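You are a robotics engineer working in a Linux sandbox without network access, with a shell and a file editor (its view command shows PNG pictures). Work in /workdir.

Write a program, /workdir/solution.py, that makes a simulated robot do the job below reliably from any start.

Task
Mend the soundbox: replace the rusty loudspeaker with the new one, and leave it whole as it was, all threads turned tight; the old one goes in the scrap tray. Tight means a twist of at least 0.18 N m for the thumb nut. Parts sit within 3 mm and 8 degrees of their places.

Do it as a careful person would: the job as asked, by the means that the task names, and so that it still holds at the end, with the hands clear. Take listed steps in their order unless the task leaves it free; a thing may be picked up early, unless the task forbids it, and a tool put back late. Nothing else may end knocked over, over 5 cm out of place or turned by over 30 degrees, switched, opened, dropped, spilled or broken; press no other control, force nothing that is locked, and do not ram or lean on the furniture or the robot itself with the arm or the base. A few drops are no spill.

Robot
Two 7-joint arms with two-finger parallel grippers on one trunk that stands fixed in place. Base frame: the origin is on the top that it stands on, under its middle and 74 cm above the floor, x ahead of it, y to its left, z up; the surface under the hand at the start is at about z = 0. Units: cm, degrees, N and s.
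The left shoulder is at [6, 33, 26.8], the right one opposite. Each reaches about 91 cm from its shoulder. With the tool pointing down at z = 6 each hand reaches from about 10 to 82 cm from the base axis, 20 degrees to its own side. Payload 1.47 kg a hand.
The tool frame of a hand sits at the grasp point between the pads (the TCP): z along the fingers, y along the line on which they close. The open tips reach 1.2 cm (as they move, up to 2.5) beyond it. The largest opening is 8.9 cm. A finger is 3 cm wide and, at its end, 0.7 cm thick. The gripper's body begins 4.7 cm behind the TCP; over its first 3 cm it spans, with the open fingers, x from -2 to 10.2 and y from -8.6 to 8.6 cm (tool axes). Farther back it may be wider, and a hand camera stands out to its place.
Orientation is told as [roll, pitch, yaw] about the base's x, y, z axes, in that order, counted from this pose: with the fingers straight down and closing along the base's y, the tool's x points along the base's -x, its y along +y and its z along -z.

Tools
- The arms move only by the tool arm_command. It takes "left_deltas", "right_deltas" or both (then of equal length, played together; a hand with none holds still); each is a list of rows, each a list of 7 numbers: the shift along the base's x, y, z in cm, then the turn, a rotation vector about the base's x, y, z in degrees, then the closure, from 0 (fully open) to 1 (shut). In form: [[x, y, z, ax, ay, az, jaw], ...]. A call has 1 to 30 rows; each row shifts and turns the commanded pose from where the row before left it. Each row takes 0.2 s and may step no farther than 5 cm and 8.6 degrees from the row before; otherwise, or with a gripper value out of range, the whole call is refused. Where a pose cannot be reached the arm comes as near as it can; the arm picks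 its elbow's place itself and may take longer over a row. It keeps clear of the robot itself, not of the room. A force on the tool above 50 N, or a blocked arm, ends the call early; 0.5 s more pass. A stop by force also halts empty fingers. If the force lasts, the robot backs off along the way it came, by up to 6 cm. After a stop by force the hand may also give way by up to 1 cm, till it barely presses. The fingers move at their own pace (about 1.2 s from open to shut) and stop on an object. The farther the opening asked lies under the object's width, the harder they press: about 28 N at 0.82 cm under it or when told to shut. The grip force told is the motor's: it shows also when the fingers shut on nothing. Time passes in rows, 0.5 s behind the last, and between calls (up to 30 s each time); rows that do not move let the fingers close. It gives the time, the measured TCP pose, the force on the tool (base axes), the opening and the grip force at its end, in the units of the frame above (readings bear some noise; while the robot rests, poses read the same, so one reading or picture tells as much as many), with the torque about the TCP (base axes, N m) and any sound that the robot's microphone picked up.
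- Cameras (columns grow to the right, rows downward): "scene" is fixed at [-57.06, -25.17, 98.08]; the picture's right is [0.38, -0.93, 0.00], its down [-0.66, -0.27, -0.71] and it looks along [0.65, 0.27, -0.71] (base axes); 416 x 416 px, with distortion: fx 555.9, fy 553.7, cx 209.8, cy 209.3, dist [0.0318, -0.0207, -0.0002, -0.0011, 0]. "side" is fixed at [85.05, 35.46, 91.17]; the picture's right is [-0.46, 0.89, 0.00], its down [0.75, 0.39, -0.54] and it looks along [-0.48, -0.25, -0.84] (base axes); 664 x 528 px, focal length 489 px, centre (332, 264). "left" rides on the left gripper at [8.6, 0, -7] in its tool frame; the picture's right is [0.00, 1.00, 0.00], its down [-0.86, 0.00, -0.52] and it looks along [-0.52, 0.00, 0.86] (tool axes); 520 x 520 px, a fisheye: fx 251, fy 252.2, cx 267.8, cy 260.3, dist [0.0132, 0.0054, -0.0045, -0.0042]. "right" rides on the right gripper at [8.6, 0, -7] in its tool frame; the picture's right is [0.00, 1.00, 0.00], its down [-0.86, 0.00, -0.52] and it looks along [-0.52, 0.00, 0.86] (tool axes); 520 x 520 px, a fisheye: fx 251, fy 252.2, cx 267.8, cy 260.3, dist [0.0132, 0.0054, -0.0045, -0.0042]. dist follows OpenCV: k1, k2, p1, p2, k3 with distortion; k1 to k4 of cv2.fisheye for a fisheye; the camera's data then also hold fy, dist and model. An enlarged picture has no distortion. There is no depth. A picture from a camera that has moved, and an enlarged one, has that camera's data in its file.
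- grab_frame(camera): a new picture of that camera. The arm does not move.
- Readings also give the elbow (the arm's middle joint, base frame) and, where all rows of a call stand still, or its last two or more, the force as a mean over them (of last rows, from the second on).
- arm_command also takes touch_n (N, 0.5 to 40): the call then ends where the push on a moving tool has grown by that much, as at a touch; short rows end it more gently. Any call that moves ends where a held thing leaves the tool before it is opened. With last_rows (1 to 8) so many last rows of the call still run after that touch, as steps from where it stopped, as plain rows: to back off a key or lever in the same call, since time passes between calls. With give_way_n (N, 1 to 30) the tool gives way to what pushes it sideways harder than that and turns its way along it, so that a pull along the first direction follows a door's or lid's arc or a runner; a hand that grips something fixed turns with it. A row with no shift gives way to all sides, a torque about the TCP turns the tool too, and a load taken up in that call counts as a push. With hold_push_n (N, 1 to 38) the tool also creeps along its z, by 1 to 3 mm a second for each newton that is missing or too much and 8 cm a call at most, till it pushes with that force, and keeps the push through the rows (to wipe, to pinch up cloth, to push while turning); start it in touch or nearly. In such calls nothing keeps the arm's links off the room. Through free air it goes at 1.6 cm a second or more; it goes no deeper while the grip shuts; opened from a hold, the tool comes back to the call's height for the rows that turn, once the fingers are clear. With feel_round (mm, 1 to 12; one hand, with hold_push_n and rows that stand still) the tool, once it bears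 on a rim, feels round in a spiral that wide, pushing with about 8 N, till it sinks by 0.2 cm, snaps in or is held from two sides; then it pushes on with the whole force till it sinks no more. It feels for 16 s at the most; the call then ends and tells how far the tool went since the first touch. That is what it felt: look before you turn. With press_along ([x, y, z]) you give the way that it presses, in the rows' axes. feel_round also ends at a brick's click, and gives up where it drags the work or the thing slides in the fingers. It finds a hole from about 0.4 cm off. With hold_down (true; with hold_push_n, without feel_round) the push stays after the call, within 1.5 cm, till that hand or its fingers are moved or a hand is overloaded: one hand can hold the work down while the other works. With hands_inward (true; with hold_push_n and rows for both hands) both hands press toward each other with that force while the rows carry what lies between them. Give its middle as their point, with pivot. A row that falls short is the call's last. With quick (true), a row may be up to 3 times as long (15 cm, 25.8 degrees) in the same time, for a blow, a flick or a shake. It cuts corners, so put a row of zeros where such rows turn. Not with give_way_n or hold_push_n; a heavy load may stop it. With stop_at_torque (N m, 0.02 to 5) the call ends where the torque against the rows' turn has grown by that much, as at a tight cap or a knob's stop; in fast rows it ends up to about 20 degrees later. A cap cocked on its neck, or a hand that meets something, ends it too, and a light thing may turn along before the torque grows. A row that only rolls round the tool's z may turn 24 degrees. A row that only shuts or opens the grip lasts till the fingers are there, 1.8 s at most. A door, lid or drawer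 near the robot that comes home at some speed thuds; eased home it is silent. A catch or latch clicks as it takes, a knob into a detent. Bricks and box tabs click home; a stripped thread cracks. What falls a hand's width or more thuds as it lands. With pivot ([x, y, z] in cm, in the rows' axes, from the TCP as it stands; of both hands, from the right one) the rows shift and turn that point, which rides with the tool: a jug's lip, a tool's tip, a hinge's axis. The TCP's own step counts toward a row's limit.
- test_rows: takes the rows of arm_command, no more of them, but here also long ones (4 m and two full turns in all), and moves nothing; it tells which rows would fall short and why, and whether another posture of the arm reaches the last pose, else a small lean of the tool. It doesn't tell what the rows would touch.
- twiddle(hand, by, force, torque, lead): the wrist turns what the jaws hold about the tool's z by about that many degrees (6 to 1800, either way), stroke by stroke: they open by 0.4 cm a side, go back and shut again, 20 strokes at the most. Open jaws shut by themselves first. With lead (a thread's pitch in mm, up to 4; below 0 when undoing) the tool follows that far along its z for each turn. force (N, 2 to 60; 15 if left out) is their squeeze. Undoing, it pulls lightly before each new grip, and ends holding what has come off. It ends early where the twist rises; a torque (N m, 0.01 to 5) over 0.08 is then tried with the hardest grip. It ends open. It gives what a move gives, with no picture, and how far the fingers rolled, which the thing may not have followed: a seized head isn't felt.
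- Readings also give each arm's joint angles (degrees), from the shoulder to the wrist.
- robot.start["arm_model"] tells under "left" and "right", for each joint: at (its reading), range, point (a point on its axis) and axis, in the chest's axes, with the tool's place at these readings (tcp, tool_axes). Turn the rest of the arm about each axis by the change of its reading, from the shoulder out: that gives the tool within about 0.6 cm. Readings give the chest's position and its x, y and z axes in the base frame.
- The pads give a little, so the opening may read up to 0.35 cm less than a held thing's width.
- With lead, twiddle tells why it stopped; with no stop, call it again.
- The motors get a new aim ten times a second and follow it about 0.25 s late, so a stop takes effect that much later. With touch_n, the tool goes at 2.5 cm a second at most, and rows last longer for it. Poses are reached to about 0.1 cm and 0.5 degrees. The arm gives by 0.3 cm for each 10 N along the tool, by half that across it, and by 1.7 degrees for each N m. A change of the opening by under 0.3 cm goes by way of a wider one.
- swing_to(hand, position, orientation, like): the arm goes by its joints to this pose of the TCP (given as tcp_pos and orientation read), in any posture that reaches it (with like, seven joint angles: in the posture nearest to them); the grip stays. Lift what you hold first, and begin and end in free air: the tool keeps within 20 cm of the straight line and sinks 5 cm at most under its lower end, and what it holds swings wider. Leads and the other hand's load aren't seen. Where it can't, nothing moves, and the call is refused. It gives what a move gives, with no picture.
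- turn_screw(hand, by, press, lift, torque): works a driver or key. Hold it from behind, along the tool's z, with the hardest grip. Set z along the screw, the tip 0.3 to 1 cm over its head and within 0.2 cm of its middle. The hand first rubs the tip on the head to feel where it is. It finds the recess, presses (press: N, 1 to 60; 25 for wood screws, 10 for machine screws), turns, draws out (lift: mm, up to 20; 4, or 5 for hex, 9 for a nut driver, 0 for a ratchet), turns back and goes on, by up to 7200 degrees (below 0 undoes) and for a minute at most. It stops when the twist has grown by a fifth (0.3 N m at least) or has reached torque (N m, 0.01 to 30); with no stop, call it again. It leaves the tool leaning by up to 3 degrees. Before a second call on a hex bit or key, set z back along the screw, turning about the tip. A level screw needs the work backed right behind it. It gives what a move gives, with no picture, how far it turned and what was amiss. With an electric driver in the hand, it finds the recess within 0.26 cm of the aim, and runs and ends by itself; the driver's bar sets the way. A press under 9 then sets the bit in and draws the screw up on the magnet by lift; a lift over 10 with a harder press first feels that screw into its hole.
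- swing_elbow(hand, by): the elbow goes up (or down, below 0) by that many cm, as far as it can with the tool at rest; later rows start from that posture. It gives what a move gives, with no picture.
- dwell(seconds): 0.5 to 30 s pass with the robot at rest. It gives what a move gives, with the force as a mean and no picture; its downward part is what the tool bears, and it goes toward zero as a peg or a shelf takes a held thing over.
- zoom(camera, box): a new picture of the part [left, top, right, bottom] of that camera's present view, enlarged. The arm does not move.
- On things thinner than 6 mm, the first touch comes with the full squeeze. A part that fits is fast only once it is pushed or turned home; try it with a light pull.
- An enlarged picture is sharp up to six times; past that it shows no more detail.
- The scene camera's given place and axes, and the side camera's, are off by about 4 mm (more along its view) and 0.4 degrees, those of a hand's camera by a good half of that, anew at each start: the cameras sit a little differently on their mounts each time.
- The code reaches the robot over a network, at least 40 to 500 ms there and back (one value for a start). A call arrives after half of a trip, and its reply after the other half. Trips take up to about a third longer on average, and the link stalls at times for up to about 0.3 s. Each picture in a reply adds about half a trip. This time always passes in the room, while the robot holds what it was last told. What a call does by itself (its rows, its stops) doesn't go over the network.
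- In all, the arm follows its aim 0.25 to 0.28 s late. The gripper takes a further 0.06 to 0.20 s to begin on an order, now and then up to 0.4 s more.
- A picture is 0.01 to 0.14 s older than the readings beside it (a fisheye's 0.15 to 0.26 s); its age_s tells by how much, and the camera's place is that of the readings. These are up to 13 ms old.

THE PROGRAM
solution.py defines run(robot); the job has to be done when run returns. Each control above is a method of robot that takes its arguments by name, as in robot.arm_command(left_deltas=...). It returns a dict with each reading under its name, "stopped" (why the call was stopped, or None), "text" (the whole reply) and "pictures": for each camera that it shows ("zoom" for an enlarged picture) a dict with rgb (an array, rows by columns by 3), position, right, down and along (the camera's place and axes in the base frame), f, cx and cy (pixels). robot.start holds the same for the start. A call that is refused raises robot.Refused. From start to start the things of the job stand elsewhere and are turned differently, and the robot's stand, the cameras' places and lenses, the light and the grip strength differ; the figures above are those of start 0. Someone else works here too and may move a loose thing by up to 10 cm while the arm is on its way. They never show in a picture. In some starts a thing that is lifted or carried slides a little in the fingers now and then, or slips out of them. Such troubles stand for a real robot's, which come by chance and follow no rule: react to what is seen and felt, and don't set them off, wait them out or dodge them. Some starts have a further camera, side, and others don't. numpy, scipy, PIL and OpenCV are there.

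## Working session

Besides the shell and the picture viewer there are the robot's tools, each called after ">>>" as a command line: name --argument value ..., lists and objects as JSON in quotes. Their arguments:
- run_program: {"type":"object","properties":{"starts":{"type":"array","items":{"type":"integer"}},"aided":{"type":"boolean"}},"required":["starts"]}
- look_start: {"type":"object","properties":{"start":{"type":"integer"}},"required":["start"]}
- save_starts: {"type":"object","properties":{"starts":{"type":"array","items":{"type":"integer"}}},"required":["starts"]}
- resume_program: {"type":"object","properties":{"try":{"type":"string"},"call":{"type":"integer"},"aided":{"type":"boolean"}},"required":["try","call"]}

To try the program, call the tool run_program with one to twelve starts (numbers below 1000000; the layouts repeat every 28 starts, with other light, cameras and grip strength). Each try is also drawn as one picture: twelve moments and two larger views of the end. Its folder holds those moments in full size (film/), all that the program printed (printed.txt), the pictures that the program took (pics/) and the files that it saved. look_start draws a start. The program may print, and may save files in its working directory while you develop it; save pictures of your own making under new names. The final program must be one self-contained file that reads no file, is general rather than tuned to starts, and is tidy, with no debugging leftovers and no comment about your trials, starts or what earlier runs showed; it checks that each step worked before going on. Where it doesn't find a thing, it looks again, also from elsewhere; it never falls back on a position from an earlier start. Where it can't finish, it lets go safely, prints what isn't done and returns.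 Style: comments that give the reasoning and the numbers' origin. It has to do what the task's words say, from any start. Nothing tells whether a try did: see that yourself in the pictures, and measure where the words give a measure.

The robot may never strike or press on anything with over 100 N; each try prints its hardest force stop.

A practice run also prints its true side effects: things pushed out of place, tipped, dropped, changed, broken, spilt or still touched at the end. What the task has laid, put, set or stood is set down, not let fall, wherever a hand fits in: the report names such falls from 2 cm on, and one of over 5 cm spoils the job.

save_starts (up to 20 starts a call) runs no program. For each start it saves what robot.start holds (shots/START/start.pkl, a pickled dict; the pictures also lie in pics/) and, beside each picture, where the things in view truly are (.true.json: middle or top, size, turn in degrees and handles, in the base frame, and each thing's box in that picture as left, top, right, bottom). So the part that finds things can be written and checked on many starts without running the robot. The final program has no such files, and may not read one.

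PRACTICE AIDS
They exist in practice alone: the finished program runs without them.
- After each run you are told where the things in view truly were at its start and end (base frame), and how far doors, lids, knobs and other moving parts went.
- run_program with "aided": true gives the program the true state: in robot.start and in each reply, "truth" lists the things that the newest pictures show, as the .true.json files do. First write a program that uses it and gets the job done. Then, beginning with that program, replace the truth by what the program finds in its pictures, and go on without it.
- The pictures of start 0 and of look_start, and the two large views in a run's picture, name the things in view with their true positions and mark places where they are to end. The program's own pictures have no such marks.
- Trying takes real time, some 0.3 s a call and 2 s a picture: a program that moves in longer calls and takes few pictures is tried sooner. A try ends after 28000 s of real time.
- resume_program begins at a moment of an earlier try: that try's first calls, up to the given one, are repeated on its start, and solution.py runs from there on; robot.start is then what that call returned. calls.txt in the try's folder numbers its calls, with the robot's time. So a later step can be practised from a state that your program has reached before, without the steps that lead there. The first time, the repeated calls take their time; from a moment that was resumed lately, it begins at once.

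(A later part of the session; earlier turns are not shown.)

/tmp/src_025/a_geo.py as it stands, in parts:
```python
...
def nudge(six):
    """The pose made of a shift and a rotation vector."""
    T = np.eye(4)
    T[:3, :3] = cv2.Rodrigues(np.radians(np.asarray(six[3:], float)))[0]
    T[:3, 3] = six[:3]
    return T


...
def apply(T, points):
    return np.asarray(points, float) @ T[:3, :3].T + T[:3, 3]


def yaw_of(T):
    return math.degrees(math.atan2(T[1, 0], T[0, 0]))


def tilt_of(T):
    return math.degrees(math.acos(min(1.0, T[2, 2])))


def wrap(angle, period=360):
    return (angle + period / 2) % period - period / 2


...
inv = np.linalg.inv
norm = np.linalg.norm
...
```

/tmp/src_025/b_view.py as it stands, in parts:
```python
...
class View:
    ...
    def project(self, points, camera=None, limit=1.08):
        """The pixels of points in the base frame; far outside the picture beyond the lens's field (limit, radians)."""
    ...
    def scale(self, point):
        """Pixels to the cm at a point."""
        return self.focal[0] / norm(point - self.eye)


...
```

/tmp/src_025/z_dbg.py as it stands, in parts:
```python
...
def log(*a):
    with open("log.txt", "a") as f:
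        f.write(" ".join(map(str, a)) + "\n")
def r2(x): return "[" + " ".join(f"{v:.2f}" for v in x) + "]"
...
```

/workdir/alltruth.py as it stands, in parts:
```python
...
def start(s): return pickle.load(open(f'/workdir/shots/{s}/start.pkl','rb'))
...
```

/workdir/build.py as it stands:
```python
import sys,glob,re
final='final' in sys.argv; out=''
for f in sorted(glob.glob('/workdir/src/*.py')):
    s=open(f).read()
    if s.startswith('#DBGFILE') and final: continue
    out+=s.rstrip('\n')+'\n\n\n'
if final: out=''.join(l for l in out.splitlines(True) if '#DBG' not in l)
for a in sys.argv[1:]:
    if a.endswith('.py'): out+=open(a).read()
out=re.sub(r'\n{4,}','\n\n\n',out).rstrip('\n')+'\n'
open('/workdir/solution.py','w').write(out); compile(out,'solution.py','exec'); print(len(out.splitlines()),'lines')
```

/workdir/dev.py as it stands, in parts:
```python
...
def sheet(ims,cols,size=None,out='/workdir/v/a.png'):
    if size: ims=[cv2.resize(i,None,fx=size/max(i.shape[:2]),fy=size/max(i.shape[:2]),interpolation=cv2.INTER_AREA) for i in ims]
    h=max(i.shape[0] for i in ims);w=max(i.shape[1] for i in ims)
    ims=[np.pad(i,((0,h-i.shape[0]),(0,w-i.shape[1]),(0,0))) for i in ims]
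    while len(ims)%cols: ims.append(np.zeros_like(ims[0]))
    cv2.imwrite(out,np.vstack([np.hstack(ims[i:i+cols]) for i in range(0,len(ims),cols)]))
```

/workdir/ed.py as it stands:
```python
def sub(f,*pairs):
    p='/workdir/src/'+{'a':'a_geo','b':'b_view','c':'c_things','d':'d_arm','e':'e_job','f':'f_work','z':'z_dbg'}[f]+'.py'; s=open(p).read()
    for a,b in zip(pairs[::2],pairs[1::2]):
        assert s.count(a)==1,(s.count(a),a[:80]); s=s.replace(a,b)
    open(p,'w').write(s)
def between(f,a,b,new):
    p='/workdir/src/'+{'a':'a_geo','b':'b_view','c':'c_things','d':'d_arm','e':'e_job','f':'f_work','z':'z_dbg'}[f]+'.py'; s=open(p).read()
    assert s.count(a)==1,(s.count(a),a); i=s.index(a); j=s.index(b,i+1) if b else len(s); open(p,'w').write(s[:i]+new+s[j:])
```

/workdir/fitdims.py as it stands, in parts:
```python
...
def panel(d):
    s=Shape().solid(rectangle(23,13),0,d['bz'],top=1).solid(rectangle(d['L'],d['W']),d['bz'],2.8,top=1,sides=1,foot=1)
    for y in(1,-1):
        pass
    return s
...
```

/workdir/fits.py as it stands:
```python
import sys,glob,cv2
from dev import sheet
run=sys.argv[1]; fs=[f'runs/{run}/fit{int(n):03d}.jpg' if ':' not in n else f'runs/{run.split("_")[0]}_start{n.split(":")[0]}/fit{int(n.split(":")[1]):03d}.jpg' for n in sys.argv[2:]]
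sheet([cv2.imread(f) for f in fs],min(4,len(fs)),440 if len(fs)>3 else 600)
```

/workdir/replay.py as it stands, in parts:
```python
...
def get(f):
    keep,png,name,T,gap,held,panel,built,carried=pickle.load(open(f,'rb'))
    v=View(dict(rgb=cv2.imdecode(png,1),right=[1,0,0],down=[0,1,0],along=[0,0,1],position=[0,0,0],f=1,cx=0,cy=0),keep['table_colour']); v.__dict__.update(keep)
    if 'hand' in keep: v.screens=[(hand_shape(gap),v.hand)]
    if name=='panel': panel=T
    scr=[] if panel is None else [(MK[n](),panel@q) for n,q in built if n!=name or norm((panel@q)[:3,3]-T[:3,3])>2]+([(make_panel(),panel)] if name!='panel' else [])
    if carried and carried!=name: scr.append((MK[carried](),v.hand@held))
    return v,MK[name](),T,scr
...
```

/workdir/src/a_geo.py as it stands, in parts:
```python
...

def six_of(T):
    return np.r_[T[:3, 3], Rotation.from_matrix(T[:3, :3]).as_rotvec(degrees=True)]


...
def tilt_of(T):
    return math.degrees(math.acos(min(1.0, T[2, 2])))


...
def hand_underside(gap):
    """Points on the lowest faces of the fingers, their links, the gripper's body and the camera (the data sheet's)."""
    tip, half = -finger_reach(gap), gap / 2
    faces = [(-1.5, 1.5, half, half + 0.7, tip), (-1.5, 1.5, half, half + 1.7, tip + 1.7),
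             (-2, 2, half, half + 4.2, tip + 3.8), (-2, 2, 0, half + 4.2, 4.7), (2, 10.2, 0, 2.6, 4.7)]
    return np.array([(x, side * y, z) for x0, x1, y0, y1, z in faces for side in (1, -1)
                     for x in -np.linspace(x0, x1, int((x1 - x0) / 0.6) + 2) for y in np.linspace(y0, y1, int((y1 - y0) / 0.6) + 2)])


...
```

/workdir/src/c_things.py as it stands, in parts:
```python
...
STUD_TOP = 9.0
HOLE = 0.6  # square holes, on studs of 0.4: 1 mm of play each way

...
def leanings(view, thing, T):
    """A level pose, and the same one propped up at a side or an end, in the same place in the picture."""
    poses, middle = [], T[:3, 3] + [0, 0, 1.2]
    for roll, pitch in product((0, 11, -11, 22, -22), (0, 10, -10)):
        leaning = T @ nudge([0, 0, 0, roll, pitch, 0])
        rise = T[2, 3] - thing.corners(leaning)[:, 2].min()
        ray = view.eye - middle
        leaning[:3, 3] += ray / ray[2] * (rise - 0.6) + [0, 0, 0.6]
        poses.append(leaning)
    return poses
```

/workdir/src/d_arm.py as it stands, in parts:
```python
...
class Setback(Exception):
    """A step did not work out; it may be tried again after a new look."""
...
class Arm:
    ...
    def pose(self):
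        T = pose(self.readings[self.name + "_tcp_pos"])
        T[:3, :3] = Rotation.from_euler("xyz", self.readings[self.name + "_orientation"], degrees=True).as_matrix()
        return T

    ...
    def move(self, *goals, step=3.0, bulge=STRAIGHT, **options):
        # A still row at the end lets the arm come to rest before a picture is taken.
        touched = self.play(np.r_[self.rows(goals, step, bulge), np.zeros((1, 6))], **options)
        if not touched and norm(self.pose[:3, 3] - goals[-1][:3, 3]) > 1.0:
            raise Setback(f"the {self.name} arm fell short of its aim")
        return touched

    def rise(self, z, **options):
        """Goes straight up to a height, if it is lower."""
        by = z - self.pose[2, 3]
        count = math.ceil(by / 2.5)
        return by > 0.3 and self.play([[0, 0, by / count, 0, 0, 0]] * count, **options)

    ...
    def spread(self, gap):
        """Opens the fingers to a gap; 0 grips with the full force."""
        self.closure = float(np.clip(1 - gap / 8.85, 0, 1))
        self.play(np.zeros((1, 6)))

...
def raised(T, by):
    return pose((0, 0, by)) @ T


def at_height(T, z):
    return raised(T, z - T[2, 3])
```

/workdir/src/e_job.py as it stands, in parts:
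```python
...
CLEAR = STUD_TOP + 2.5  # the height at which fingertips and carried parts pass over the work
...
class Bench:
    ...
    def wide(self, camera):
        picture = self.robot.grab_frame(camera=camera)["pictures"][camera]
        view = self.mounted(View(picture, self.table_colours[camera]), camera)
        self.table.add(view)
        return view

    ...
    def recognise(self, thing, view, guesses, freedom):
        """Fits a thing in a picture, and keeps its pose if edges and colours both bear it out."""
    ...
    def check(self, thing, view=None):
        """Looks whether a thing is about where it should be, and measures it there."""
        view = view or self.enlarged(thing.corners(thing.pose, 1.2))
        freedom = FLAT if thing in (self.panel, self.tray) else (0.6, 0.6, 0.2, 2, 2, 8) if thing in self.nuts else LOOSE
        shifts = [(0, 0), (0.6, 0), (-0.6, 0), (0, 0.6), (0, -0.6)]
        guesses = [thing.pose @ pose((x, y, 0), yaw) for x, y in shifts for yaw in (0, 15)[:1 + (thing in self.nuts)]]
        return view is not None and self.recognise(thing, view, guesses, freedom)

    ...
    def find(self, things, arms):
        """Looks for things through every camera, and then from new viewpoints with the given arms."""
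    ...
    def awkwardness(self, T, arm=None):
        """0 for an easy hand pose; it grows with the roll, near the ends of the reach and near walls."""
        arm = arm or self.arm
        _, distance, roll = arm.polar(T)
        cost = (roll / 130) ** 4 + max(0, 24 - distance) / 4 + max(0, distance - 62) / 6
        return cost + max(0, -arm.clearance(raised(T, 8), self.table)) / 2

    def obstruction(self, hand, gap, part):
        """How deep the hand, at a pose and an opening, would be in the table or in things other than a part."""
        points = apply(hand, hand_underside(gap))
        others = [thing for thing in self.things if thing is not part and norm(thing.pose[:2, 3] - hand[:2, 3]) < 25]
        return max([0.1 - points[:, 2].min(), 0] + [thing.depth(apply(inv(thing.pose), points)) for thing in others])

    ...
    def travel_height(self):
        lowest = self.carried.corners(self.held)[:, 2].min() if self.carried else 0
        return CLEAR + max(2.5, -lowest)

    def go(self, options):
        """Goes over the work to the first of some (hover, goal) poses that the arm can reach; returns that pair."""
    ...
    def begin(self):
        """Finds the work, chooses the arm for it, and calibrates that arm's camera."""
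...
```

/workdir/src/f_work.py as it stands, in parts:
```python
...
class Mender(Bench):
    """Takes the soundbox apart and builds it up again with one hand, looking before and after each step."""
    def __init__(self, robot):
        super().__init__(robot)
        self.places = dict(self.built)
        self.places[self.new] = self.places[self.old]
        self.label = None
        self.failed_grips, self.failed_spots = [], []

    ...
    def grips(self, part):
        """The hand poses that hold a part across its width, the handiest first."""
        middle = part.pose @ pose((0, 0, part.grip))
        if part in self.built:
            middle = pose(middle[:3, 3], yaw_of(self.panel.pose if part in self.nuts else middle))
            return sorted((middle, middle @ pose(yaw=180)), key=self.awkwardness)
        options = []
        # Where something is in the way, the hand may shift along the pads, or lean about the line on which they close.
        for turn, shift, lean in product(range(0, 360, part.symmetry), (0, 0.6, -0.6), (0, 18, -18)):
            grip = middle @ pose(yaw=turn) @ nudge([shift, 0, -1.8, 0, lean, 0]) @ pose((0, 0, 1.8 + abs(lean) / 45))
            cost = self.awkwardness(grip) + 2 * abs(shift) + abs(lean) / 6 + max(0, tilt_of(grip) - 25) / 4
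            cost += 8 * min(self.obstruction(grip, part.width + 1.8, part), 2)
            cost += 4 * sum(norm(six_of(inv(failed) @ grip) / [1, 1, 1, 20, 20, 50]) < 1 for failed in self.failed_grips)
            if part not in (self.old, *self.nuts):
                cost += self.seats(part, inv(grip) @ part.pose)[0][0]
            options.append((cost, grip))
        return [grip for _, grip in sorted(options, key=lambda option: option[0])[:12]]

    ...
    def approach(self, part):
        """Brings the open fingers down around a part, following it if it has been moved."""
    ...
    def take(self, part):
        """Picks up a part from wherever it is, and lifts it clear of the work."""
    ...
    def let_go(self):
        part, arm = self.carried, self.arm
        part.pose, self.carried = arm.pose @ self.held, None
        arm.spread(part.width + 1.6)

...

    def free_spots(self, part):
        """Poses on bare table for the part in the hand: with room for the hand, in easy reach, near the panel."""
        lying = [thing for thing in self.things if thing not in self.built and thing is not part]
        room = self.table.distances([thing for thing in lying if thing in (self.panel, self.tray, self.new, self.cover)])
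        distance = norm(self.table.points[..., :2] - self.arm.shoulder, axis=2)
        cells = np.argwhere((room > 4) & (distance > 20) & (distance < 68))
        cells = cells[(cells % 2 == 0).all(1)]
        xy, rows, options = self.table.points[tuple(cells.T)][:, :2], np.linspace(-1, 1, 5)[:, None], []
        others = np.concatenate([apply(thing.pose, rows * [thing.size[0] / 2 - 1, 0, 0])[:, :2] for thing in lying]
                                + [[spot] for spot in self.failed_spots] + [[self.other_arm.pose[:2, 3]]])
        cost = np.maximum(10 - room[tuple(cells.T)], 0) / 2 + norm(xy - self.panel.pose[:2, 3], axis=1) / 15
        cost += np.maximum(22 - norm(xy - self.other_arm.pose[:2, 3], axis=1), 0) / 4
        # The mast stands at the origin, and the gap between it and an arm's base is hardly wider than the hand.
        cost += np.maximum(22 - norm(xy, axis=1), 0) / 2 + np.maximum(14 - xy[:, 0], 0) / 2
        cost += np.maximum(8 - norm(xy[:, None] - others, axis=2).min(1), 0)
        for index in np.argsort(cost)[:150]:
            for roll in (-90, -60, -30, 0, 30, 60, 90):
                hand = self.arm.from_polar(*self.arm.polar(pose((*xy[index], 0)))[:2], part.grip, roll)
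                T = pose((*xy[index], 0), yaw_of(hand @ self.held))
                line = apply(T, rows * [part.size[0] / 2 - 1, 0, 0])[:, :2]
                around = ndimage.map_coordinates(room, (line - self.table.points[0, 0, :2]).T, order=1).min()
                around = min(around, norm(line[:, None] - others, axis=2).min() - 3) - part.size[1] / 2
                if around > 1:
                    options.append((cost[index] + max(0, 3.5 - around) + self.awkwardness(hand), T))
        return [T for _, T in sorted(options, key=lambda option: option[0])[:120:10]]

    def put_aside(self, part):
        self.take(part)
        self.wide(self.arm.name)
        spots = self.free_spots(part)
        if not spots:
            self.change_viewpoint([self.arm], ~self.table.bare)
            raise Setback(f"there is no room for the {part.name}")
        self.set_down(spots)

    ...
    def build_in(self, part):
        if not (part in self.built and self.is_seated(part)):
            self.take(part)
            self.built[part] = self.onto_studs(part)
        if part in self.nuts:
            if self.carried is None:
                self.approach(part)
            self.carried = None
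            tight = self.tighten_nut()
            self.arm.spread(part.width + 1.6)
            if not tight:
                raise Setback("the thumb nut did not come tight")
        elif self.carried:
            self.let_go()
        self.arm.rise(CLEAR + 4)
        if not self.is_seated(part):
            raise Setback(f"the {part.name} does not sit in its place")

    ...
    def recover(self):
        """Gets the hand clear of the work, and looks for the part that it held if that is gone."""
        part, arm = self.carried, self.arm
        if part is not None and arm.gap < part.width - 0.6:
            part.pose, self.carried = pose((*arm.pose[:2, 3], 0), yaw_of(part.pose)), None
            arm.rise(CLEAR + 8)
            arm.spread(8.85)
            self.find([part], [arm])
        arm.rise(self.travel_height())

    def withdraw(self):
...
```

```bash
cd /workdir && python3 - <<'E'
from ed import *
sub('a','math.acos(min(1.0, T[2, 2]))','math.acos(np.clip(T[2, 2], -1, 1))',
'''def six_of(T):''','''def pitched(angle, about=(0, 0, 0)):
    """The turn about a line along y through a point."""
    return pose(about) @ nudge([0, 0, 0, 0, angle, 0]) @ inv(pose(about))


def six_of(T):''',
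'''(-2, 2, 0, half + 4.2, 4.7), (2, 10.2, 0, 2.6, 4.7)]''','''(-2, 2, 0, half + 4.2, 4.7), (2, 10.2, 0, 2.6, 4.7),
             (-5, -2, 0, 4, 7.7)]''',
"""the gripper's body and the camera (the data sheet's)""","""the gripper's body, the camera and the wrist""")
sub('c','''HOLE = 0.6 ''','''NUT_MIDDLE = (0, 0, 0.95)  # of the nut's rim, which stands on a hub 0.5 high
HOLE = 0.6 ''',
'''        poses.append(leaning)
    return poses''','''        poses.append(leaning)
    if thing.symmetry < 180:
        # A nut can also come to rest on its hub and rim together, or on its rim alone.
        poses += [T @ pose((0, 0, 0.3), yaw) @ pitched(pitch, NUT_MIDDLE) for yaw in range(0, 360, 30) for pitch in (32, 60, 90)]
    return poses''')
sub('e','''        return view is not None and self.recognise(thing, view, guesses, freedom)''','''        if thing in self.nuts and tilt_of(thing.pose) > 30:
            # Only the face that is turned to the camera can be fitted.
            guesses += [T @ pitched(180, NUT_MIDDLE) for T in guesses]
        return view is not None and self.recognise(thing, view, guesses, freedom)''')
sub('f','''        self.label = None
''','''        self.label, self.fallen_nut = None, None
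''',
'''        for turn, shift, lean in product(range(0, 360, part.symmetry), (0, 0.6, -0.6), (0, 18, -18)):
            grip = middle @ pose(yaw=turn) @ nudge([shift, 0, -1.8, 0, lean, 0]) @ pose((0, 0, 1.8 + abs(lean) / 45))
            cost = self.awkwardness(grip) + 2 * abs(shift) + abs(lean) / 6 + max(0, tilt_of(grip) - 25) / 4
''','''        leans = [(0, 0)] + [(lean, 0.4) for lean in (0, 18, -18, 33, -33)]
        for turn, shift, (lean, lift) in product(range(0, 360, part.symmetry), (0, 0.6, -0.6), leans):
            grip = middle @ pose((0, 0, 0), turn) @ pose((shift, 0, 0)) @ pitched(lean, (0, 0, -1.8)) @ pose((0, 0, lift))
            cost = self.awkwardness(grip) + 2 * (abs(shift) + lift) + abs(lean) / 8 + max(0, tilt_of(grip) - 25) / 4
''','pose((0, 0, 0), turn)','pose(yaw=turn)',
'''    def free_spots(self, part):
        """Poses on bare table for the part in the hand: with room for the hand, in easy reach, near the panel."""''',
'''    def free_spots(self, part, length):
        """Poses for the part in the hand amid a strip of bare table of some length: in easy reach, near the panel."""''',
'''                line = apply(T, rows * [part.size[0] / 2 - 1, 0, 0])[:, :2]
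''','''                line = apply(hand, rows * [length / 2 - 1, 0, 0])[:, :2]
''',
'''    def put_aside(self, part):
        self.take(part)
        self.wide(self.arm.name)
        spots = self.free_spots(part)
''','''    def put_aside(self, part, length=0):
        self.take(part)
        self.wide(self.arm.name)
        spots = self.free_spots(part, max(length, part.size[0]))
''',
'''            if self.carried is None:
                self.approach(part)
''','''            # The wrist turns about its own axis, so a nut that has slid in the fingers is gripped anew.
            if self.carried and (norm(self.held[:3, 3] + [0, 0, part.grip]) > 0.3 or tilt_of(self.held) > 4):
                self.let_go()
            if self.carried is None:
                self.approach(part)
''',
'''            arm.rise(CLEAR + 8)
            arm.spread(8.85)
            self.find([part], [arm])
        arm.rise(self.travel_height())
''','''            self.fallen_nut = part if part in self.nuts else None
            arm.rise(CLEAR + 8)
            arm.spread(8.85)
            self.find([part], [arm])
        arm.rise(self.travel_height())
        if self.fallen_nut:
            self.stand_up(self.fallen_nut)
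            self.fallen_nut = None

    def stand_up(self, nut):
        """A nut may fall on its rim or its head. It is taken to open table, where its height tells, and rolled over."""
        if self.carried is None and norm(six_of(inv(self.panel.pose @ self.places[nut]) @ nut.pose)[:5] / [1, 1, 3, 30, 30]) < 0.4:
            # It has dropped onto its stud, and may have caught the thread.
            self.built[nut] = self.places[nut]
            return
        in_the_open = False
        for _ in range(8):
            tilt = tilt_of(nut.pose)
            if self.carried is None and 70 < tilt < 110:
                # It topples once it leans by 20 degrees.
                self.tip(nut, yaw_of(nut.pose[:, 2:]), 180, (0, 0, -2.1), (20, -20))
            elif tilt > 8 or not in_the_open:
                self.put_aside(nut, length=30)
                in_the_open = True
            elif nut.pose[2, 3] < -0.25:
                # It gets onto its rim from 70 degrees on. Only the corners of the pads reach down to it at that pitch.
                self.tip(nut, yaw_of(nut.pose), 30, (1.1, 0, -2.3), (50, -33))
            else:
                return
        raise Setback("the thumb nut could not be stood up")

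    def tip(self, nut, yaw, period, point, pitches):
        """Grips a nut at a point of the pads with the hand pitched one way, and lets go of it pitched the other way.

        The hand takes the yaw, give or take some periods, that is nearest to its own, so that the nut rolls on and not
        back. The camera leaves it 35 degrees of pitch on its own side.
        """
        arm, middle = self.arm, apply(nut.pose, NUT_MIDDLE)
        yaws = sorted(yaw + np.arange(0, 360, period), key=lambda turn: abs(wrap(turn - yaw_of(arm.pose))))
        grips = [pose(middle, turn) @ pitched(pitches[0]) @ inv(pose(point)) for turn in yaws[:3]]
        grips.sort(key=lambda grip: self.obstruction(grip, nut.width + 1.4, nut) > 0.5)
        _, grip = self.go([(at_height(grip, CLEAR + 2), grip) for grip in grips])
        release = grip @ pitched(pitches[1] - pitches[0], point)
        arm.spread(nut.width + 1.4)
        log("   TIP", r2(middle), pitches)  #DBG
        if arm.move(raised(grip, 1), step=0.5, touch_n=4) or arm.move(grip, step=0.1, touch_n=2.5):
            arm.move(raised(arm.pose, 0.2))
        arm.spread(0)
        if abs(arm.gap - nut.width) < 0.4:
            arm.move(raised(grip, 3), raised(release, 3))
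            arm.move(raised(release, -0.5), step=0.15, touch_n=2.5)
        arm.spread(nut.width + 1.4)
        arm.move(raised(arm.pose, 5), pose([*middle[:2], CLEAR + 2], yaw_of(grip)))
        arm.spread(8.85)
        self.find([nut], [arm])
''')
E
cat > run_nut.py <<'E'

# ---- practice only: drops a nut from a pitched hand, to exercise stand_up
import random
def tr(m, tag):
    th = [t for c in (m.arm.name, "scene") for t in m.robot.grab_frame(camera=c)["truth"] if t["name"] == "thumb nut"]
    th = sorted(th, key=lambda t: norm(np.array(t["centre"][:2]) - m.nuts[0].pose[:2, 3]))[:1]
    T = m.nuts[0].pose
    log("TRUTH", tag, [(t["centre"], t["tilt"]) for t in th], "seen", r2(apply(T, NUT_MIDDLE)), round(tilt_of(T)))
_tip, _su = Mender.tip, Mender.stand_up
def tip(self, *a):
    _tip(self, *a); tr(self, "tipped")
def su(self, *a):
    tr(self, "found"); _su(self, *a); tr(self, "stood")
Mender.tip, Mender.stand_up = tip, su
def run(robot):
    m = Mender(robot); m.begin(); nut = m.nuts[0]; arm = m.arm
    random.seed(int(abs(robot.start["left_tcp_pos"][0]) * 1000))
    m.put_aside(nut, 30)
    for k in range(4):
        m.take(nut)
        arm.move(arm.pose @ pitched(random.uniform(45, 62)) , step=2)
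        arm.move(at_height(arm.pose, random.uniform(6, 11)))
        arm.spread(6); robot.dwell(seconds=1)
        arm.move(pose([*arm.pose[:2, 3], 15], yaw_of(arm.pose)))
        m.readings[arm.name + "_finger_gap"] = 0; arm.spread(0)
        for attempt in range(4):
            try:
                m.recover(); break
            except (Setback, robot.Refused) as e:
                log("SETBACK", e)
        else:
            return
E
python3 build.py run_nut.py
```

```text
1514 lines
```

>>> run_program --starts '[0,5,20,23]' --aided true

```text
start 0: the program crashed; ended at 276 s after 68 calls; force stops 0; side effects: pod nut0 is still touched; picture: runs/027_start0/film.png
truly, at the start (base frame, cm): speaker panel middle [38.3, 12.7, 4.5], turned -103.0 degrees; new loudspeaker middle [60.2, 37.6, 2.3], turned -136.0 degrees; rear cover middle [38.3, 12.7, 5.7], turned -103.0 degrees; thumb nut middle [39.6, 18.4, 8.0], turned -103.0 degrees; thumb nut middle [36.9, 6.9, 8.0], turned -103.0 degrees; pod scrap top [13.4, -10.3, 0.4], turned -161.0 degrees; leaflet middle [60.2, -2.1, 13.3], turned -132.0 degrees; spares board middle [53.3, 40.2, 0.8], turned -147.0 degrees; scrap tray middle [13.4, -10.3, 1.5], turned -161.0 degrees
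truly, at the end (base frame, cm): speaker panel middle [38.3, 12.7, 4.5], turned -103.0 degrees; new loudspeaker middle [60.2, 37.6, 2.3], turned -136.0 degrees; rear cover middle [38.2, 12.7, 5.8], turned -103.0 degrees; thumb nut middle [20.4, 9.0, 12.4], turned 125.0 degrees; thumb nut middle [36.9, 6.9, 8.0], turned -103.0 degrees; pod scrap top [13.4, -10.3, 0.4], turned -161.0 degrees; scrap tray middle [13.4, -10.3, 1.5], turned -161.0 degrees; leaflet middle [60.2, -2.1, 13.3], turned -132.0 degrees
Traceback (most recent call last):
  File "solution.py", line 1504, in run
    arm.move(at_height(arm.pose, random.uniform(6, 11)))
    ~~~~~~~~^^^^^^^^^^^^^^^^^^^^^^^^^^^^^^^^^^^^^^^^^^^^
  File "solution.py", line 662, in move
    raise Setback(f"the {self.name} arm fell short of its aim")
<run_path>.Setback: the left arm fell short of its aim

start 5: the program crashed; ended at 309 s after 67 calls; force stops 0; side effects: none; picture: runs/027_start5/film.png
truly, at the start (base frame, cm): speaker panel middle [24.7, 20.2, 4.5], turned -153.0 degrees; new loudspeaker middle [50.4, 26.2, 1.6], turned 65.0 degrees; rear cover middle [24.7, 20.2, 5.7], turned -153.0 degrees; thumb nut middle [29.9, 22.8, 8.0], turned -153.0 degrees; thumb nut middle [19.4, 17.5, 8.0], turned -153.0 degrees; pod scrap top [11.9, -9.7, 0.4], turned -134.0 degrees; leaflet middle [52.7, 2.9, 13.3], turned -129.0 degrees; spares board middle [46.1, 37.9, 0.8], turned -130.0 degrees; scrap tray middle [11.9, -9.7, 1.5], turned -134.0 degrees
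truly, at the end (base frame, cm): speaker panel middle [24.7, 20.2, 4.5], turned -153.0 degrees; new loudspeaker middle [50.4, 26.2, 1.6], turned 65.0 degrees; rear cover middle [24.7, 20.3, 5.8], turned -152.0 degrees; thumb nut middle [28.1, 42.0, 0.8], turned -114.0 degrees; thumb nut middle [19.4, 17.5, 8.0], turned -153.0 degrees; pod scrap top [11.9, -9.7, 0.4], turned -134.0 degrees; spares board middle [46.1, 37.9, 0.8], turned -130.0 degrees; leaflet middle [52.7, 2.9, 13.3], turned -129.0 degrees
Traceback (most recent call last):
  File "solution.py", line 1502, in run
    m.take(nut)
    ~~~~~~^^^^^
  File "solution.py", line 1137, in take
    if arm.rise(self.travel_height(), touch_n=15):
       ~~~~~~~~^^^^^^^^^^^^^^^^^^^^^^^^^^^^^^^^^^
  File "solution.py", line 669, in rise
    return by > 0.3 and self.play([[0, 0, by / count, 0, 0, 0]] * count, **options)
                        ~~~~~~~~~^^^^^^^^^^^^^^^^^^^^^^^^^^^^^^^^^^^^^^^^^^^^^^^^^^
  File "solution.py", line 655, in play
    raise Setback(f"the {self.name} arm was stopped: {stopped}")
<run_path>.Setback: the left arm was stopped: stopped in row 5 (left hand): the held thing left the tool; the commanded pose is now the measured one

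start 20: the program ran to its end; ended at 554 s after 514 calls; force stops 0; side effects: none; picture: runs/027_start20/film.png
truly, at the start (base frame, cm): speaker panel middle [15.4, -11.9, 4.5], turned -94.0 degrees; new loudspeaker middle [15.7, 19.6, 2.5], turned -169.0 degrees; rear cover middle [15.4, -11.9, 5.7], turned -94.0 degrees; thumb nut middle [15.8, -6.0, 8.0], turned -94.0 degrees; thumb nut middle [15.0, -17.8, 8.0], turned -94.0 degrees; pod scrap top [22.0, -47.4, 0.4], turned -60.0 degrees; leaflet middle [39.5, -3.7, 13.3], turned -84.0 degrees; scrap tray middle [22.0, -47.4, 1.5], turned -60.0 degrees; spares board middle [11.9, 12.6, 0.8], turned -104.0 degrees
truly, at the end (base frame, cm): speaker panel middle [15.4, -11.9, 4.5], turned -94.0 degrees; new loudspeaker middle [15.7, 19.6, 2.5], turned -169.0 degrees; rear cover middle [15.3, -11.9, 5.8], turned -93.0 degrees; thumb nut middle [37.8, -38.4, 1.2], turned -46.0 degrees; thumb nut middle [15.0, -17.8, 8.0], turned -94.0 degrees; pod scrap top [22.0, -47.4, 0.4], turned -60.0 degrees; scrap tray middle [22.0, -47.4, 1.5], turned -60.0 degrees; leaflet middle [39.5, -3.7, 13.3], turned -84.0 degrees

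start 23: the program crashed; ended at 308 s after 72 calls; force stops 0; side effects: pod nut0 is still touched; picture: runs/027_start23/film.png
truly, at the start (base frame, cm): speaker panel middle [37.2, 9.0, 4.5], turned -153.0 degrees; new loudspeaker middle [54.4, 29.2, 1.6], turned 6.0 degrees; rear cover middle [37.2, 9.0, 5.7], turned -153.0 degrees; thumb nut middle [42.5, 11.7, 8.0], turned -153.0 degrees; thumb nut middle [32.0, 6.3, 8.0], turned -153.0 degrees; pod scrap top [18.3, -8.6, 0.4], turned -139.0 degrees; leaflet middle [54.6, -7.3, 13.3], turned -133.0 degrees; spares board middle [52.4, 41.1, 0.8], turned -140.0 degrees; scrap tray middle [18.3, -8.6, 1.5], turned -139.0 degrees
truly, at the end (base frame, cm): speaker panel middle [37.2, 9.0, 4.5], turned -153.0 degrees; new loudspeaker middle [54.4, 29.2, 1.6], turned 6.0 degrees; rear cover middle [37.2, 9.0, 5.8], turned -153.0 degrees; thumb nut middle [30.7, 23.6, 12.3], turned -2.0 degrees; thumb nut middle [31.9, 6.3, 8.0], turned -153.0 degrees; pod scrap top [18.3, -8.6, 0.4], turned -139.0 degrees; spares board middle [52.4, 41.1, 0.8], turned -140.0 degrees; scrap tray middle [18.3, -8.6, 1.5], turned -139.0 degrees; leaflet middle [54.6, -7.3, 13.3], turned -133.0 degrees
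Traceback (most recent call last):
  File "solution.py", line 1504, in run
    arm.move(at_height(arm.pose, random.uniform(6, 11)))
    ~~~~~~~~^^^^^^^^^^^^^^^^^^^^^^^^^^^^^^^^^^^^^^^^^^^^
  File "solution.py", line 662, in move
    raise Setback(f"the {self.name} arm fell short of its aim")
<run_path>.Setback: the left arm fell short of its aim
```

```bash
cd /workdir; tail -3 runs/027_start0/log.txt | cut -c1-220; tail -2 runs/027_start23/log.txt | cut -c1-220; echo; awk '/TRUTH/{f=1} f' runs/027_start20/log.txt | grep -v "cannot" | cut -c1-190 | head -50; grep -c cannot runs/027_start20/log.txt; grep cannot runs/027_start20/log.txt | sed -n '1p;19p;37p' | cut -c1-300
```

```text
   held [0.10 0.00 -2.76 0.26 0.15 30.66]
274 l arm 9  [20.07 9.92 14.36] [0.0, 30.5, 106.5] F [0.0, -0.2, -0.6] gap 2.45 j -74 22  
276 l arm 3  [20.12 9.97 14.11] [0.0, 30.3, 106.4] F [0.2, 0.2, -0.7] gap 2.45 j -75 21  
307 l arm 9  [29.78 23.98 14.29] [-0.2, 26.3, 160.6] F [0.6, -0.7, 0.0] gap 2.47 j -62 47  
308 l arm 4  [29.90 23.95 14.05] [0.3, 25.9, 160.8] F [-0.3, -1.0, -1.7] gap 2.47 j -64 47  

TRUTH found [([15.0, -17.8, 8.0], 0)] seen [20.51 -22.68 1.28] 14
325 r arm 8  [23.19 -25.06 12.74] [-4.2, -14.0, 150.7] F [0.3, 0.4, 0.7] gap 8.89 j -41 64  
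327 r arm 1  [23.26 -25.02 12.78] [-4.2, -14.0, 150.7] F [-0.4, -0.1, 0.4] gap 4.45 j -41 64  
   fit 27  thumb nut [19.83 -22.65 0.42] yaw 20.0 tilt 14.4 edges 0.17 col 0.40
329 r arm 3  [23.18 -24.95 17.91] [-4.2, -13.9, 150.7] F [-0.7, 0.0, 0.5] gap 4.45 j -35 67  
   fit 28  thumb nut [10.94 18.26 0.31] yaw -0.9 tilt 23.3 edges 0.55 col 0.40
   fit 29  thumb nut [21.18 17.35 0.75] yaw -0.1 tilt 22.7 edges 0.55 col 0.68
   fit 30  thumb nut [10.29 17.82 0.39] yaw -1.9 tilt 24.7 edges 0.18 col 0.87
   fit 31  thumb nut [9.97 -21.28 0.00] yaw 0.0 tilt 0.0 edges 0.00 col 0.79
   fit 32  thumb nut [20.40 -22.55 0.29] yaw 1.0 tilt 14.2 edges 0.84 col 0.96
337 r arm 4  [23.28 -25.19 12.88] [-4.0, -13.6, 150.7] F [-0.4, -0.2, 0.6] gap 4.45 j -41 65  
338 r arm 1  [23.28 -25.18 12.88] [-4.0, -13.6, 150.7] F [0.0, -0.3, -0.3] gap 4.45 j -41 65  
   fit 33  thumb nut [19.79 -22.67 0.37] yaw 21.4 tilt 14.2 edges 0.18 col 0.40
340 r arm 3  [23.11 -25.19 18.06] [-4.1, -13.5, 150.7] F [-0.1, -0.3, 0.1] gap 4.45 j -35 67  
   fit 34  thumb nut [9.62 19.81 -0.02] yaw 0.0 tilt 8.8 edges 0.23 col 0.46
   fit 35  thumb nut [21.47 16.79 0.83] yaw 1.5 tilt 24.3 edges 0.29 col 0.68
   fit 36  thumb nut [10.26 17.82 0.82] yaw 120.0 tilt 60.4 edges 0.23 col 0.60
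   fit 37  thumb nut [10.02 -21.32 0.00] yaw 0.0 tilt 0.0 edges 0.00 col 0.80
   fit 38  thumb nut [20.52 -22.58 0.17] yaw 0.4 tilt 10.8 edges 0.90 col 0.96
352 r arm 4  [24.29 -27.10 11.95] [-9.9, -23.5, 153.8] F [0.2, -0.4, 0.0] gap 4.45 j -57 53  
353 r arm 1  [24.30 -27.09 11.98] [-9.9, -23.4, 153.8] F [0.7, -0.3, 0.0] gap 4.45 j -57 53  
   fit 39  thumb nut [19.89 -22.58 0.18] yaw -2.6 tilt 11.0 edges 0.20 col 0.47
355 r arm 3  [24.26 -27.26 17.98] [-9.9, -23.3, 153.8] F [-0.3, 0.3, 0.0] gap 4.45 j -48 57  
   fit 40  thumb nut [21.15 16.07 0.47] yaw 1.4 tilt 20.7 edges 0.35 col 0.75
   fit 41  thumb nut [11.32 18.27 0.76] yaw 0.0 tilt 21.6 edges 0.43 col 0.47
   fit 42  thumb nut [10.32 17.77 0.44] yaw -2.1 tilt 24.8 edges 0.19 col 0.87
   fit 43  thumb nut [9.64 -21.36 0.00] yaw 0.0 tilt 0.0 edges 0.00 col 0.80
   fit 44  thumb nut [20.53 -22.60 0.13] yaw 0.3 tilt 10.8 edges 0.84 col 0.96
368 r arm 4  [24.29 -26.99 12.00] [-9.9, -23.5, 153.8] F [-0.1, 0.0, 0.0] gap 4.45 j -57 54  
368 r arm 1  [24.29 -26.98 12.01] [-9.9, -23.4, 153.8] F [0.0, -0.2, 0.1] gap 4.45 j -57 54  
   fit 45  thumb nut [19.86 -22.56 0.14] yaw -2.8 tilt 10.9 edges 0.21 col 0.47
370 r arm 3  [24.64 -26.82 18.00] [-9.9, -23.3, 153.8] F [0.4, 0.2, -1.9] gap 4.45 j -48 57  
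   fit 46  thumb nut [20.65 17.21 0.89] yaw 1.7 tilt 20.0 edges 0.44 col 0.47
   fit 47  thumb nut [11.25 18.65 0.66] yaw 0.4 tilt 22.0 edges 0.33 col 0.58
   fit 48  thumb nut [10.35 17.81 0.85] yaw 120.0 tilt 60.9 edges 0.24 col 0.60
   fit 49  thumb nut [10.16 -21.37 0.00] yaw 0.0 tilt 0.0 edges 0.00 col 0.80
   fit 50  thumb nut [20.54 -22.60 0.12] yaw 0.5 tilt 10.5 edges 0.88 col 0.96
SETBACK the fingers could not get around the thumb nut
TRUTH found [([15.0, -17.8, 8.0], 0)] seen [20.55 -22.78 1.06] 11
384 r arm 4  [24.57 -27.09 11.97] [-9.8, -23.7, 153.9] F [0.1, 0.4, -0.1] gap 4.45 j -58 53  
385 r arm 1  [24.56 -27.07 11.98] [-9.8, -23.6, 153.9] F [-0.2, 0.1, 0.3] gap 4.45 j -57 53  
   fit 51  thumb nut [19.82 -22.59 0.14] yaw 17.1 tilt 10.6 edges 0.22 col 0.42
386 r arm 3  [24.43 -27.14 18.21] [-9.8, -23.5, 153.9] F [0.0, 0.1, 0.0] gap 4.45 j -48 57  
   fit 52  thumb nut [20.71 16.76 1.02] yaw 1.7 tilt 20.1 edges 0.44 col 0.47
   fit 53  thumb nut [11.16 17.47 0.83] yaw -2.0 tilt 25.1 edges 0.42 col 0.56
   fit 54  thumb nut [9.97 17.65 0.54] yaw 90.1 tilt 59.7 edges 0.15 col 0.81
   fit 55  thumb nut [10.16 -21.38 0.00] yaw 0.0 tilt 0.0 edges 0.00 col 0.80
   fit 56  thumb nut [20.54 -22.61 0.12] yaw 0.5 tilt 10.7 edges 0.84 col 0.96
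400 r arm 5  [24.39 -27.16 11.93] [-9.8, -23.7, 153.9] F [-0.7, 0.3, 0.6] gap 4.45 j -57 53  
401 r arm 1  [24.40 -27.15 11.95] [-9.8, -23.6, 153.9] F [0.2, 0.0, 0.0] gap 4.45 j -57 53  
212
   cannot right [21.05 -23.46 3.21] -62 right hand would fall short: row 5, 6 (row 5: joint 2, 4 at its end (1 is at the shoulder); short by 1.2 cm and 0.0 degrees; another posture of the arm reaches the last pose)
   cannot right [21.07 -23.48 3.16] -62 right hand would fall short: row 6, 7 (row 6: joint 2, 4 at its end (1 is at the shoulder); short by 1.2 cm and 0.0 degrees; another posture of the arm reaches the last pose)
   cannot right [20.51 -23.10 3.13] -95 right hand would fall short: row 11 (row 11: joint 2, 4 at its end (1 is at the shoulder); short by 3.4 cm and 0.0 degrees; another posture of the arm reaches the last pose)
```

```bash
cd /workdir && awk '/TRUTH/{exit} 1' runs/027_start20/log.txt | tail -22 | cut -c1-170; python3 fits.py 027_start20 20 21 22 23 24 25 26 27
```

```text
284 r arm 1  [36.00 -35.84 12.67] [-0.2, -0.1, -176.3] F [-0.4, 1.4, -0.3] gap 4.4 j -38 9  
   fit 19  thumb nut [36.05 -36.00 0.00] yaw 3.8 tilt 0.4 edges 0.96 col 0.97
289 r arm 16 {'touch_n': 5} [36.11 -36.04 5.45] [0.2, 0.1, -176.3] F [-0.6, 0.0, 0.2] gap 4.4 j -44 6  
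   fit 20  thumb nut [36.07 -36.00 0.03] yaw 3.9 tilt 0.7 edges 0.98 col 0.97
293 r arm 12 {'touch_n': 5} [35.92 -36.04 2.53] [0.2, 0.1, -176.3] F [0.3, -0.6, 0.0] gap 4.4 j -47 0  
294 r arm 2  [36.00 -35.96 2.79] [-0.2, -0.2, -176.2] F [0.5, 0.4, -0.3] gap 4.4 j -47 0  
295 r arm 1  [36.01 -35.96 2.79] [-0.2, -0.2, -175.9] F [-0.9, 0.4, 0.5] gap 2.44 j -47 -1  
301 r arm 5 {'touch_n': 15} [35.91 -35.96 14.46] [-0.2, -0.2, -175.9] F [-0.5, -0.2, -0.1] gap 2.44 j -38 10  
   fit 21 held thumb nut [36.06 -35.92 11.80] yaw 2.9 tilt 1.3 edges 0.94 col 0.00
   held [-0.03 -0.02 -2.79 0.18 -0.36 178.87]
304 r arm 9  [36.03 -35.87 14.35] [-0.1, 37.0, -175.8] F [-0.5, -0.2, -0.5] gap 2.44 j -65 30  
305 r arm 4  [35.97 -35.79 6.28] [-0.1, 36.9, -175.8] F [0.5, -0.4, -0.1] gap 2.44 j -96 54  
307 r arm 1  [35.98 -35.79 6.35] [-0.1, 36.9, -175.9] F [0.3, -0.6, -0.1] gap 6.1 j -96 53  
310 r arm 6  [35.86 -36.15 14.80] [-0.1, 0.2, -176.0] F [0.1, -1.0, 0.4] gap 6.1 j -58 27  
312 r arm 1  [35.86 -36.18 14.77] [-0.1, 0.2, -176.1] F [-0.4, 0.6, 0.4] gap 0.0 j -58 27  
313 r arm 2  [35.91 -36.01 19.64] [-0.1, 0.3, -176.0] F [0.3, 0.3, 0.8] gap 0.0 j -51 27  
315 r arm 1  [35.91 -36.01 19.64] [-0.1, 0.2, -176.0] F [0.6, -0.7, 0.5] gap 8.89 j -51 27  
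   fit 22  thumb nut [38.33 -38.02 0.51] yaw -147.4 tilt 51.9 edges 0.39 col 0.92
   fit 23  thumb nut [48.98 -23.68 1.20] yaw -168.9 tilt 90.4 edges 0.12 col 0.75
   fit 24  thumb nut [9.99 -21.46 0.00] yaw 0.0 tilt 0.0 edges 0.00 col 0.80
   fit 25  thumb nut [33.01 -0.68 1.37] yaw -175.9 tilt 100.3 edges 0.43 col 0.42
   fit 26  thumb nut [20.35 -22.51 0.36] yaw 1.1 tilt 14.4 edges 0.84 col 0.96
```

View /workdir/v/a.png

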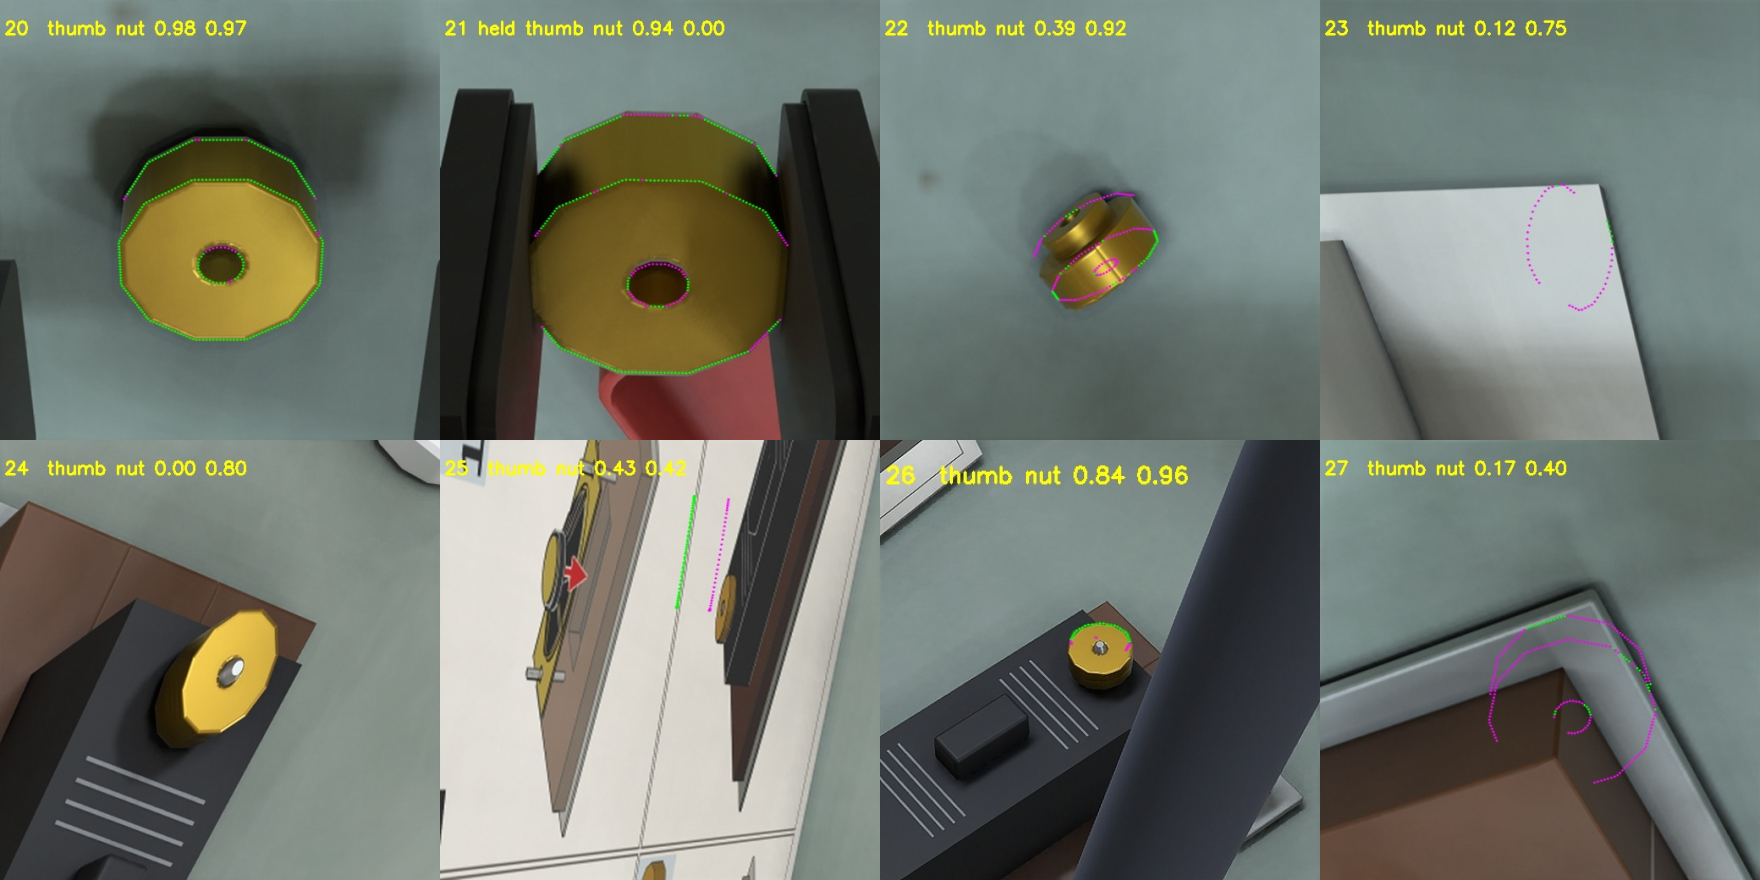

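```bash
cd /workdir && cat replay.py; grep -h "DROP" runs/024_start2*/log.txt | cut -c1-150; grep -n -A14 "DROP nut" runs/024_start21/log.txt | grep "fit\|DROP" | cut -c1-130 | tail -14;  grep -A14 "DROP nut" runs/024_start20/log.txt | grep "fit\|DROP" | cut -c1-130
```

```text
from dev import *
import pickle
g=lib('a','b','c'); globals().update(g)
MK={'panel':make_panel,'scrap tray':make_tray,'rear cover':make_cover,'clamp strap':make_strap,'thumb nut':make_nut,'new loudspeaker':lambda:make_speaker('new loudspeaker','brass'),'rusty loudspeaker':lambda:make_speaker('rusty loudspeaker','rust')}
def get(f):
    keep,png,name,T,gap,held,panel,built,carried=pickle.load(open(f,'rb'))
    v=View(dict(rgb=cv2.imdecode(png,1),right=[1,0,0],down=[0,1,0],along=[0,0,1],position=[0,0,0],f=1,cx=0,cy=0),keep['table_colour']); v.__dict__.update(keep)
    if 'hand' in keep: v.screens=[(hand_shape(gap),v.hand)]
    if name=='panel': panel=T
    scr=[] if panel is None else [(MK[n](),panel@q) for n,q in built if n!=name or norm((panel@q)[:3,3]-T[:3,3])>2]+([(make_panel(),panel)] if name!='panel' else [])
    if carried and carried!=name: scr.append((MK[carried](),v.hand@held))
    return v,MK[name](),T,scr
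if __name__=='__main__':
    for d in sys.argv[1:]:
        o=[]
        for f in sorted(glob.glob(f'runs/{d}/fit*.pkl')):
            v,t,T,scr=get(f)
            T2,e=best_fit(v,t,[T@pose((x,y,0)) for x,y in [(0,0),(.6,0),(-.6,0),(0,.6),(0,-.6)]],LOOSE if t.width else FLAT,scr)
            o.append(f"{f[-6:-4]}{t.name[0]}:{e:.2f},z{T2[2,3]:.1f}")
        print(d,' '.join(o))
DROP nut from 12 v 6 panel [0.13 13.55] [([8.5, -8.2, 1.2], 157)]
DROP cover from 5 v 0 panel [-0.12 -0.02] [([36.9, 16.8, 5.8], 0)]
DROP loudspeaker from 3 v 0 panel [-0.15 -0.01] [([36.8, 16.8, 4.4], 0)]
DROP nut from 9 v 1 panel [5.83 0.03] [([36.9, 22.3, 9.3], 35)]
DROP nut from 9 v 0 panel [-5.93 0.02] [([39.3, 13.8, 8.0], 180)]
DROP nut from 9 v 0 panel [-5.36 -0.03] [([35.6, 13.7, 8.0], 0)]
329:DROP nut from 9 v 1 panel [5.83 0.03] [([36.9, 22.3, 9.3], 35)]
335-   fit 82  thumb nut [36.97 22.63 8.12] yaw 7.2 tilt 17.8 edges 0.93 col 0.92
339-   fit 83  thumb nut [36.38 22.76 8.01] yaw 67.7 tilt 17.2 edges 0.43 col 0.97
340-   fit 84  thumb nut [36.23 22.78 8.01] yaw 3.8 tilt 23.1 edges 0.63 col 0.97
343-   fit 85  thumb nut [36.24 22.74 8.18] yaw 60.8 tilt 24.5 edges 0.30 col 0.97
413:DROP nut from 9 v 0 panel [-5.93 0.02] [([39.3, 13.8, 8.0], 180)]
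419-   fit 104  thumb nut [39.31 13.68 6.88] yaw -6.8 tilt 2.0 edges 0.90 col 0.90
422-   fit 105  thumb nut [39.27 13.83 6.73] yaw 82.2 tilt 0.8 edges 0.92 col 0.97
424-   fit 106  thumb nut [39.33 13.81 6.84] yaw 82.3 tilt 1.4 edges 0.91 col 0.80
445:DROP nut from 9 v 0 panel [-5.36 -0.03] [([35.6, 13.7, 8.0], 0)]
451-   fit 112  thumb nut [35.62 13.62 7.37] yaw -10.0 tilt 2.2 edges 0.93 col 0.91
455-   fit 113  thumb nut [35.62 13.61 7.30] yaw 49.3 tilt 2.8 edges 0.96 col 0.97
457-   fit 114  thumb nut [35.64 13.63 7.28] yaw 49.1 tilt 1.2 edges 0.89 col 0.97
DROP nut from 12 v 6 panel [0.13 13.55] [([8.5, -8.2, 1.2], 157)]
   fit 17  thumb nut [9.10 -8.26 -0.15] yaw 6.2 tilt 19.5 edges 0.79 col 0.89
```

```bash
cd /workdir && cat > t_hub.py <<'E'
from replay import *
ims=[]
for f in ('027_start20/fit022','024_start21/fit105','024_start21/fit106','024_start21/fit083','024_start21/fit084','024_start20/fit017'):
    v,t,T,scr=get(f'runs/{f}.pkl'); c=v.project(apply(T,NUT_MIDDLE)); r=int(v.scale(T[:3,3])*2.1)
    im=cv2.getRectSubPix(v.rgb.astype('u1')[:,:,::-1].copy(),(2*r,2*r),tuple(map(float,c))); ims.append(cv2.resize(im,(420,420),interpolation=cv2.INTER_CUBIC))
sheet(ims,3)
E
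python3 t_hub.py
```

```text
(no output)
```

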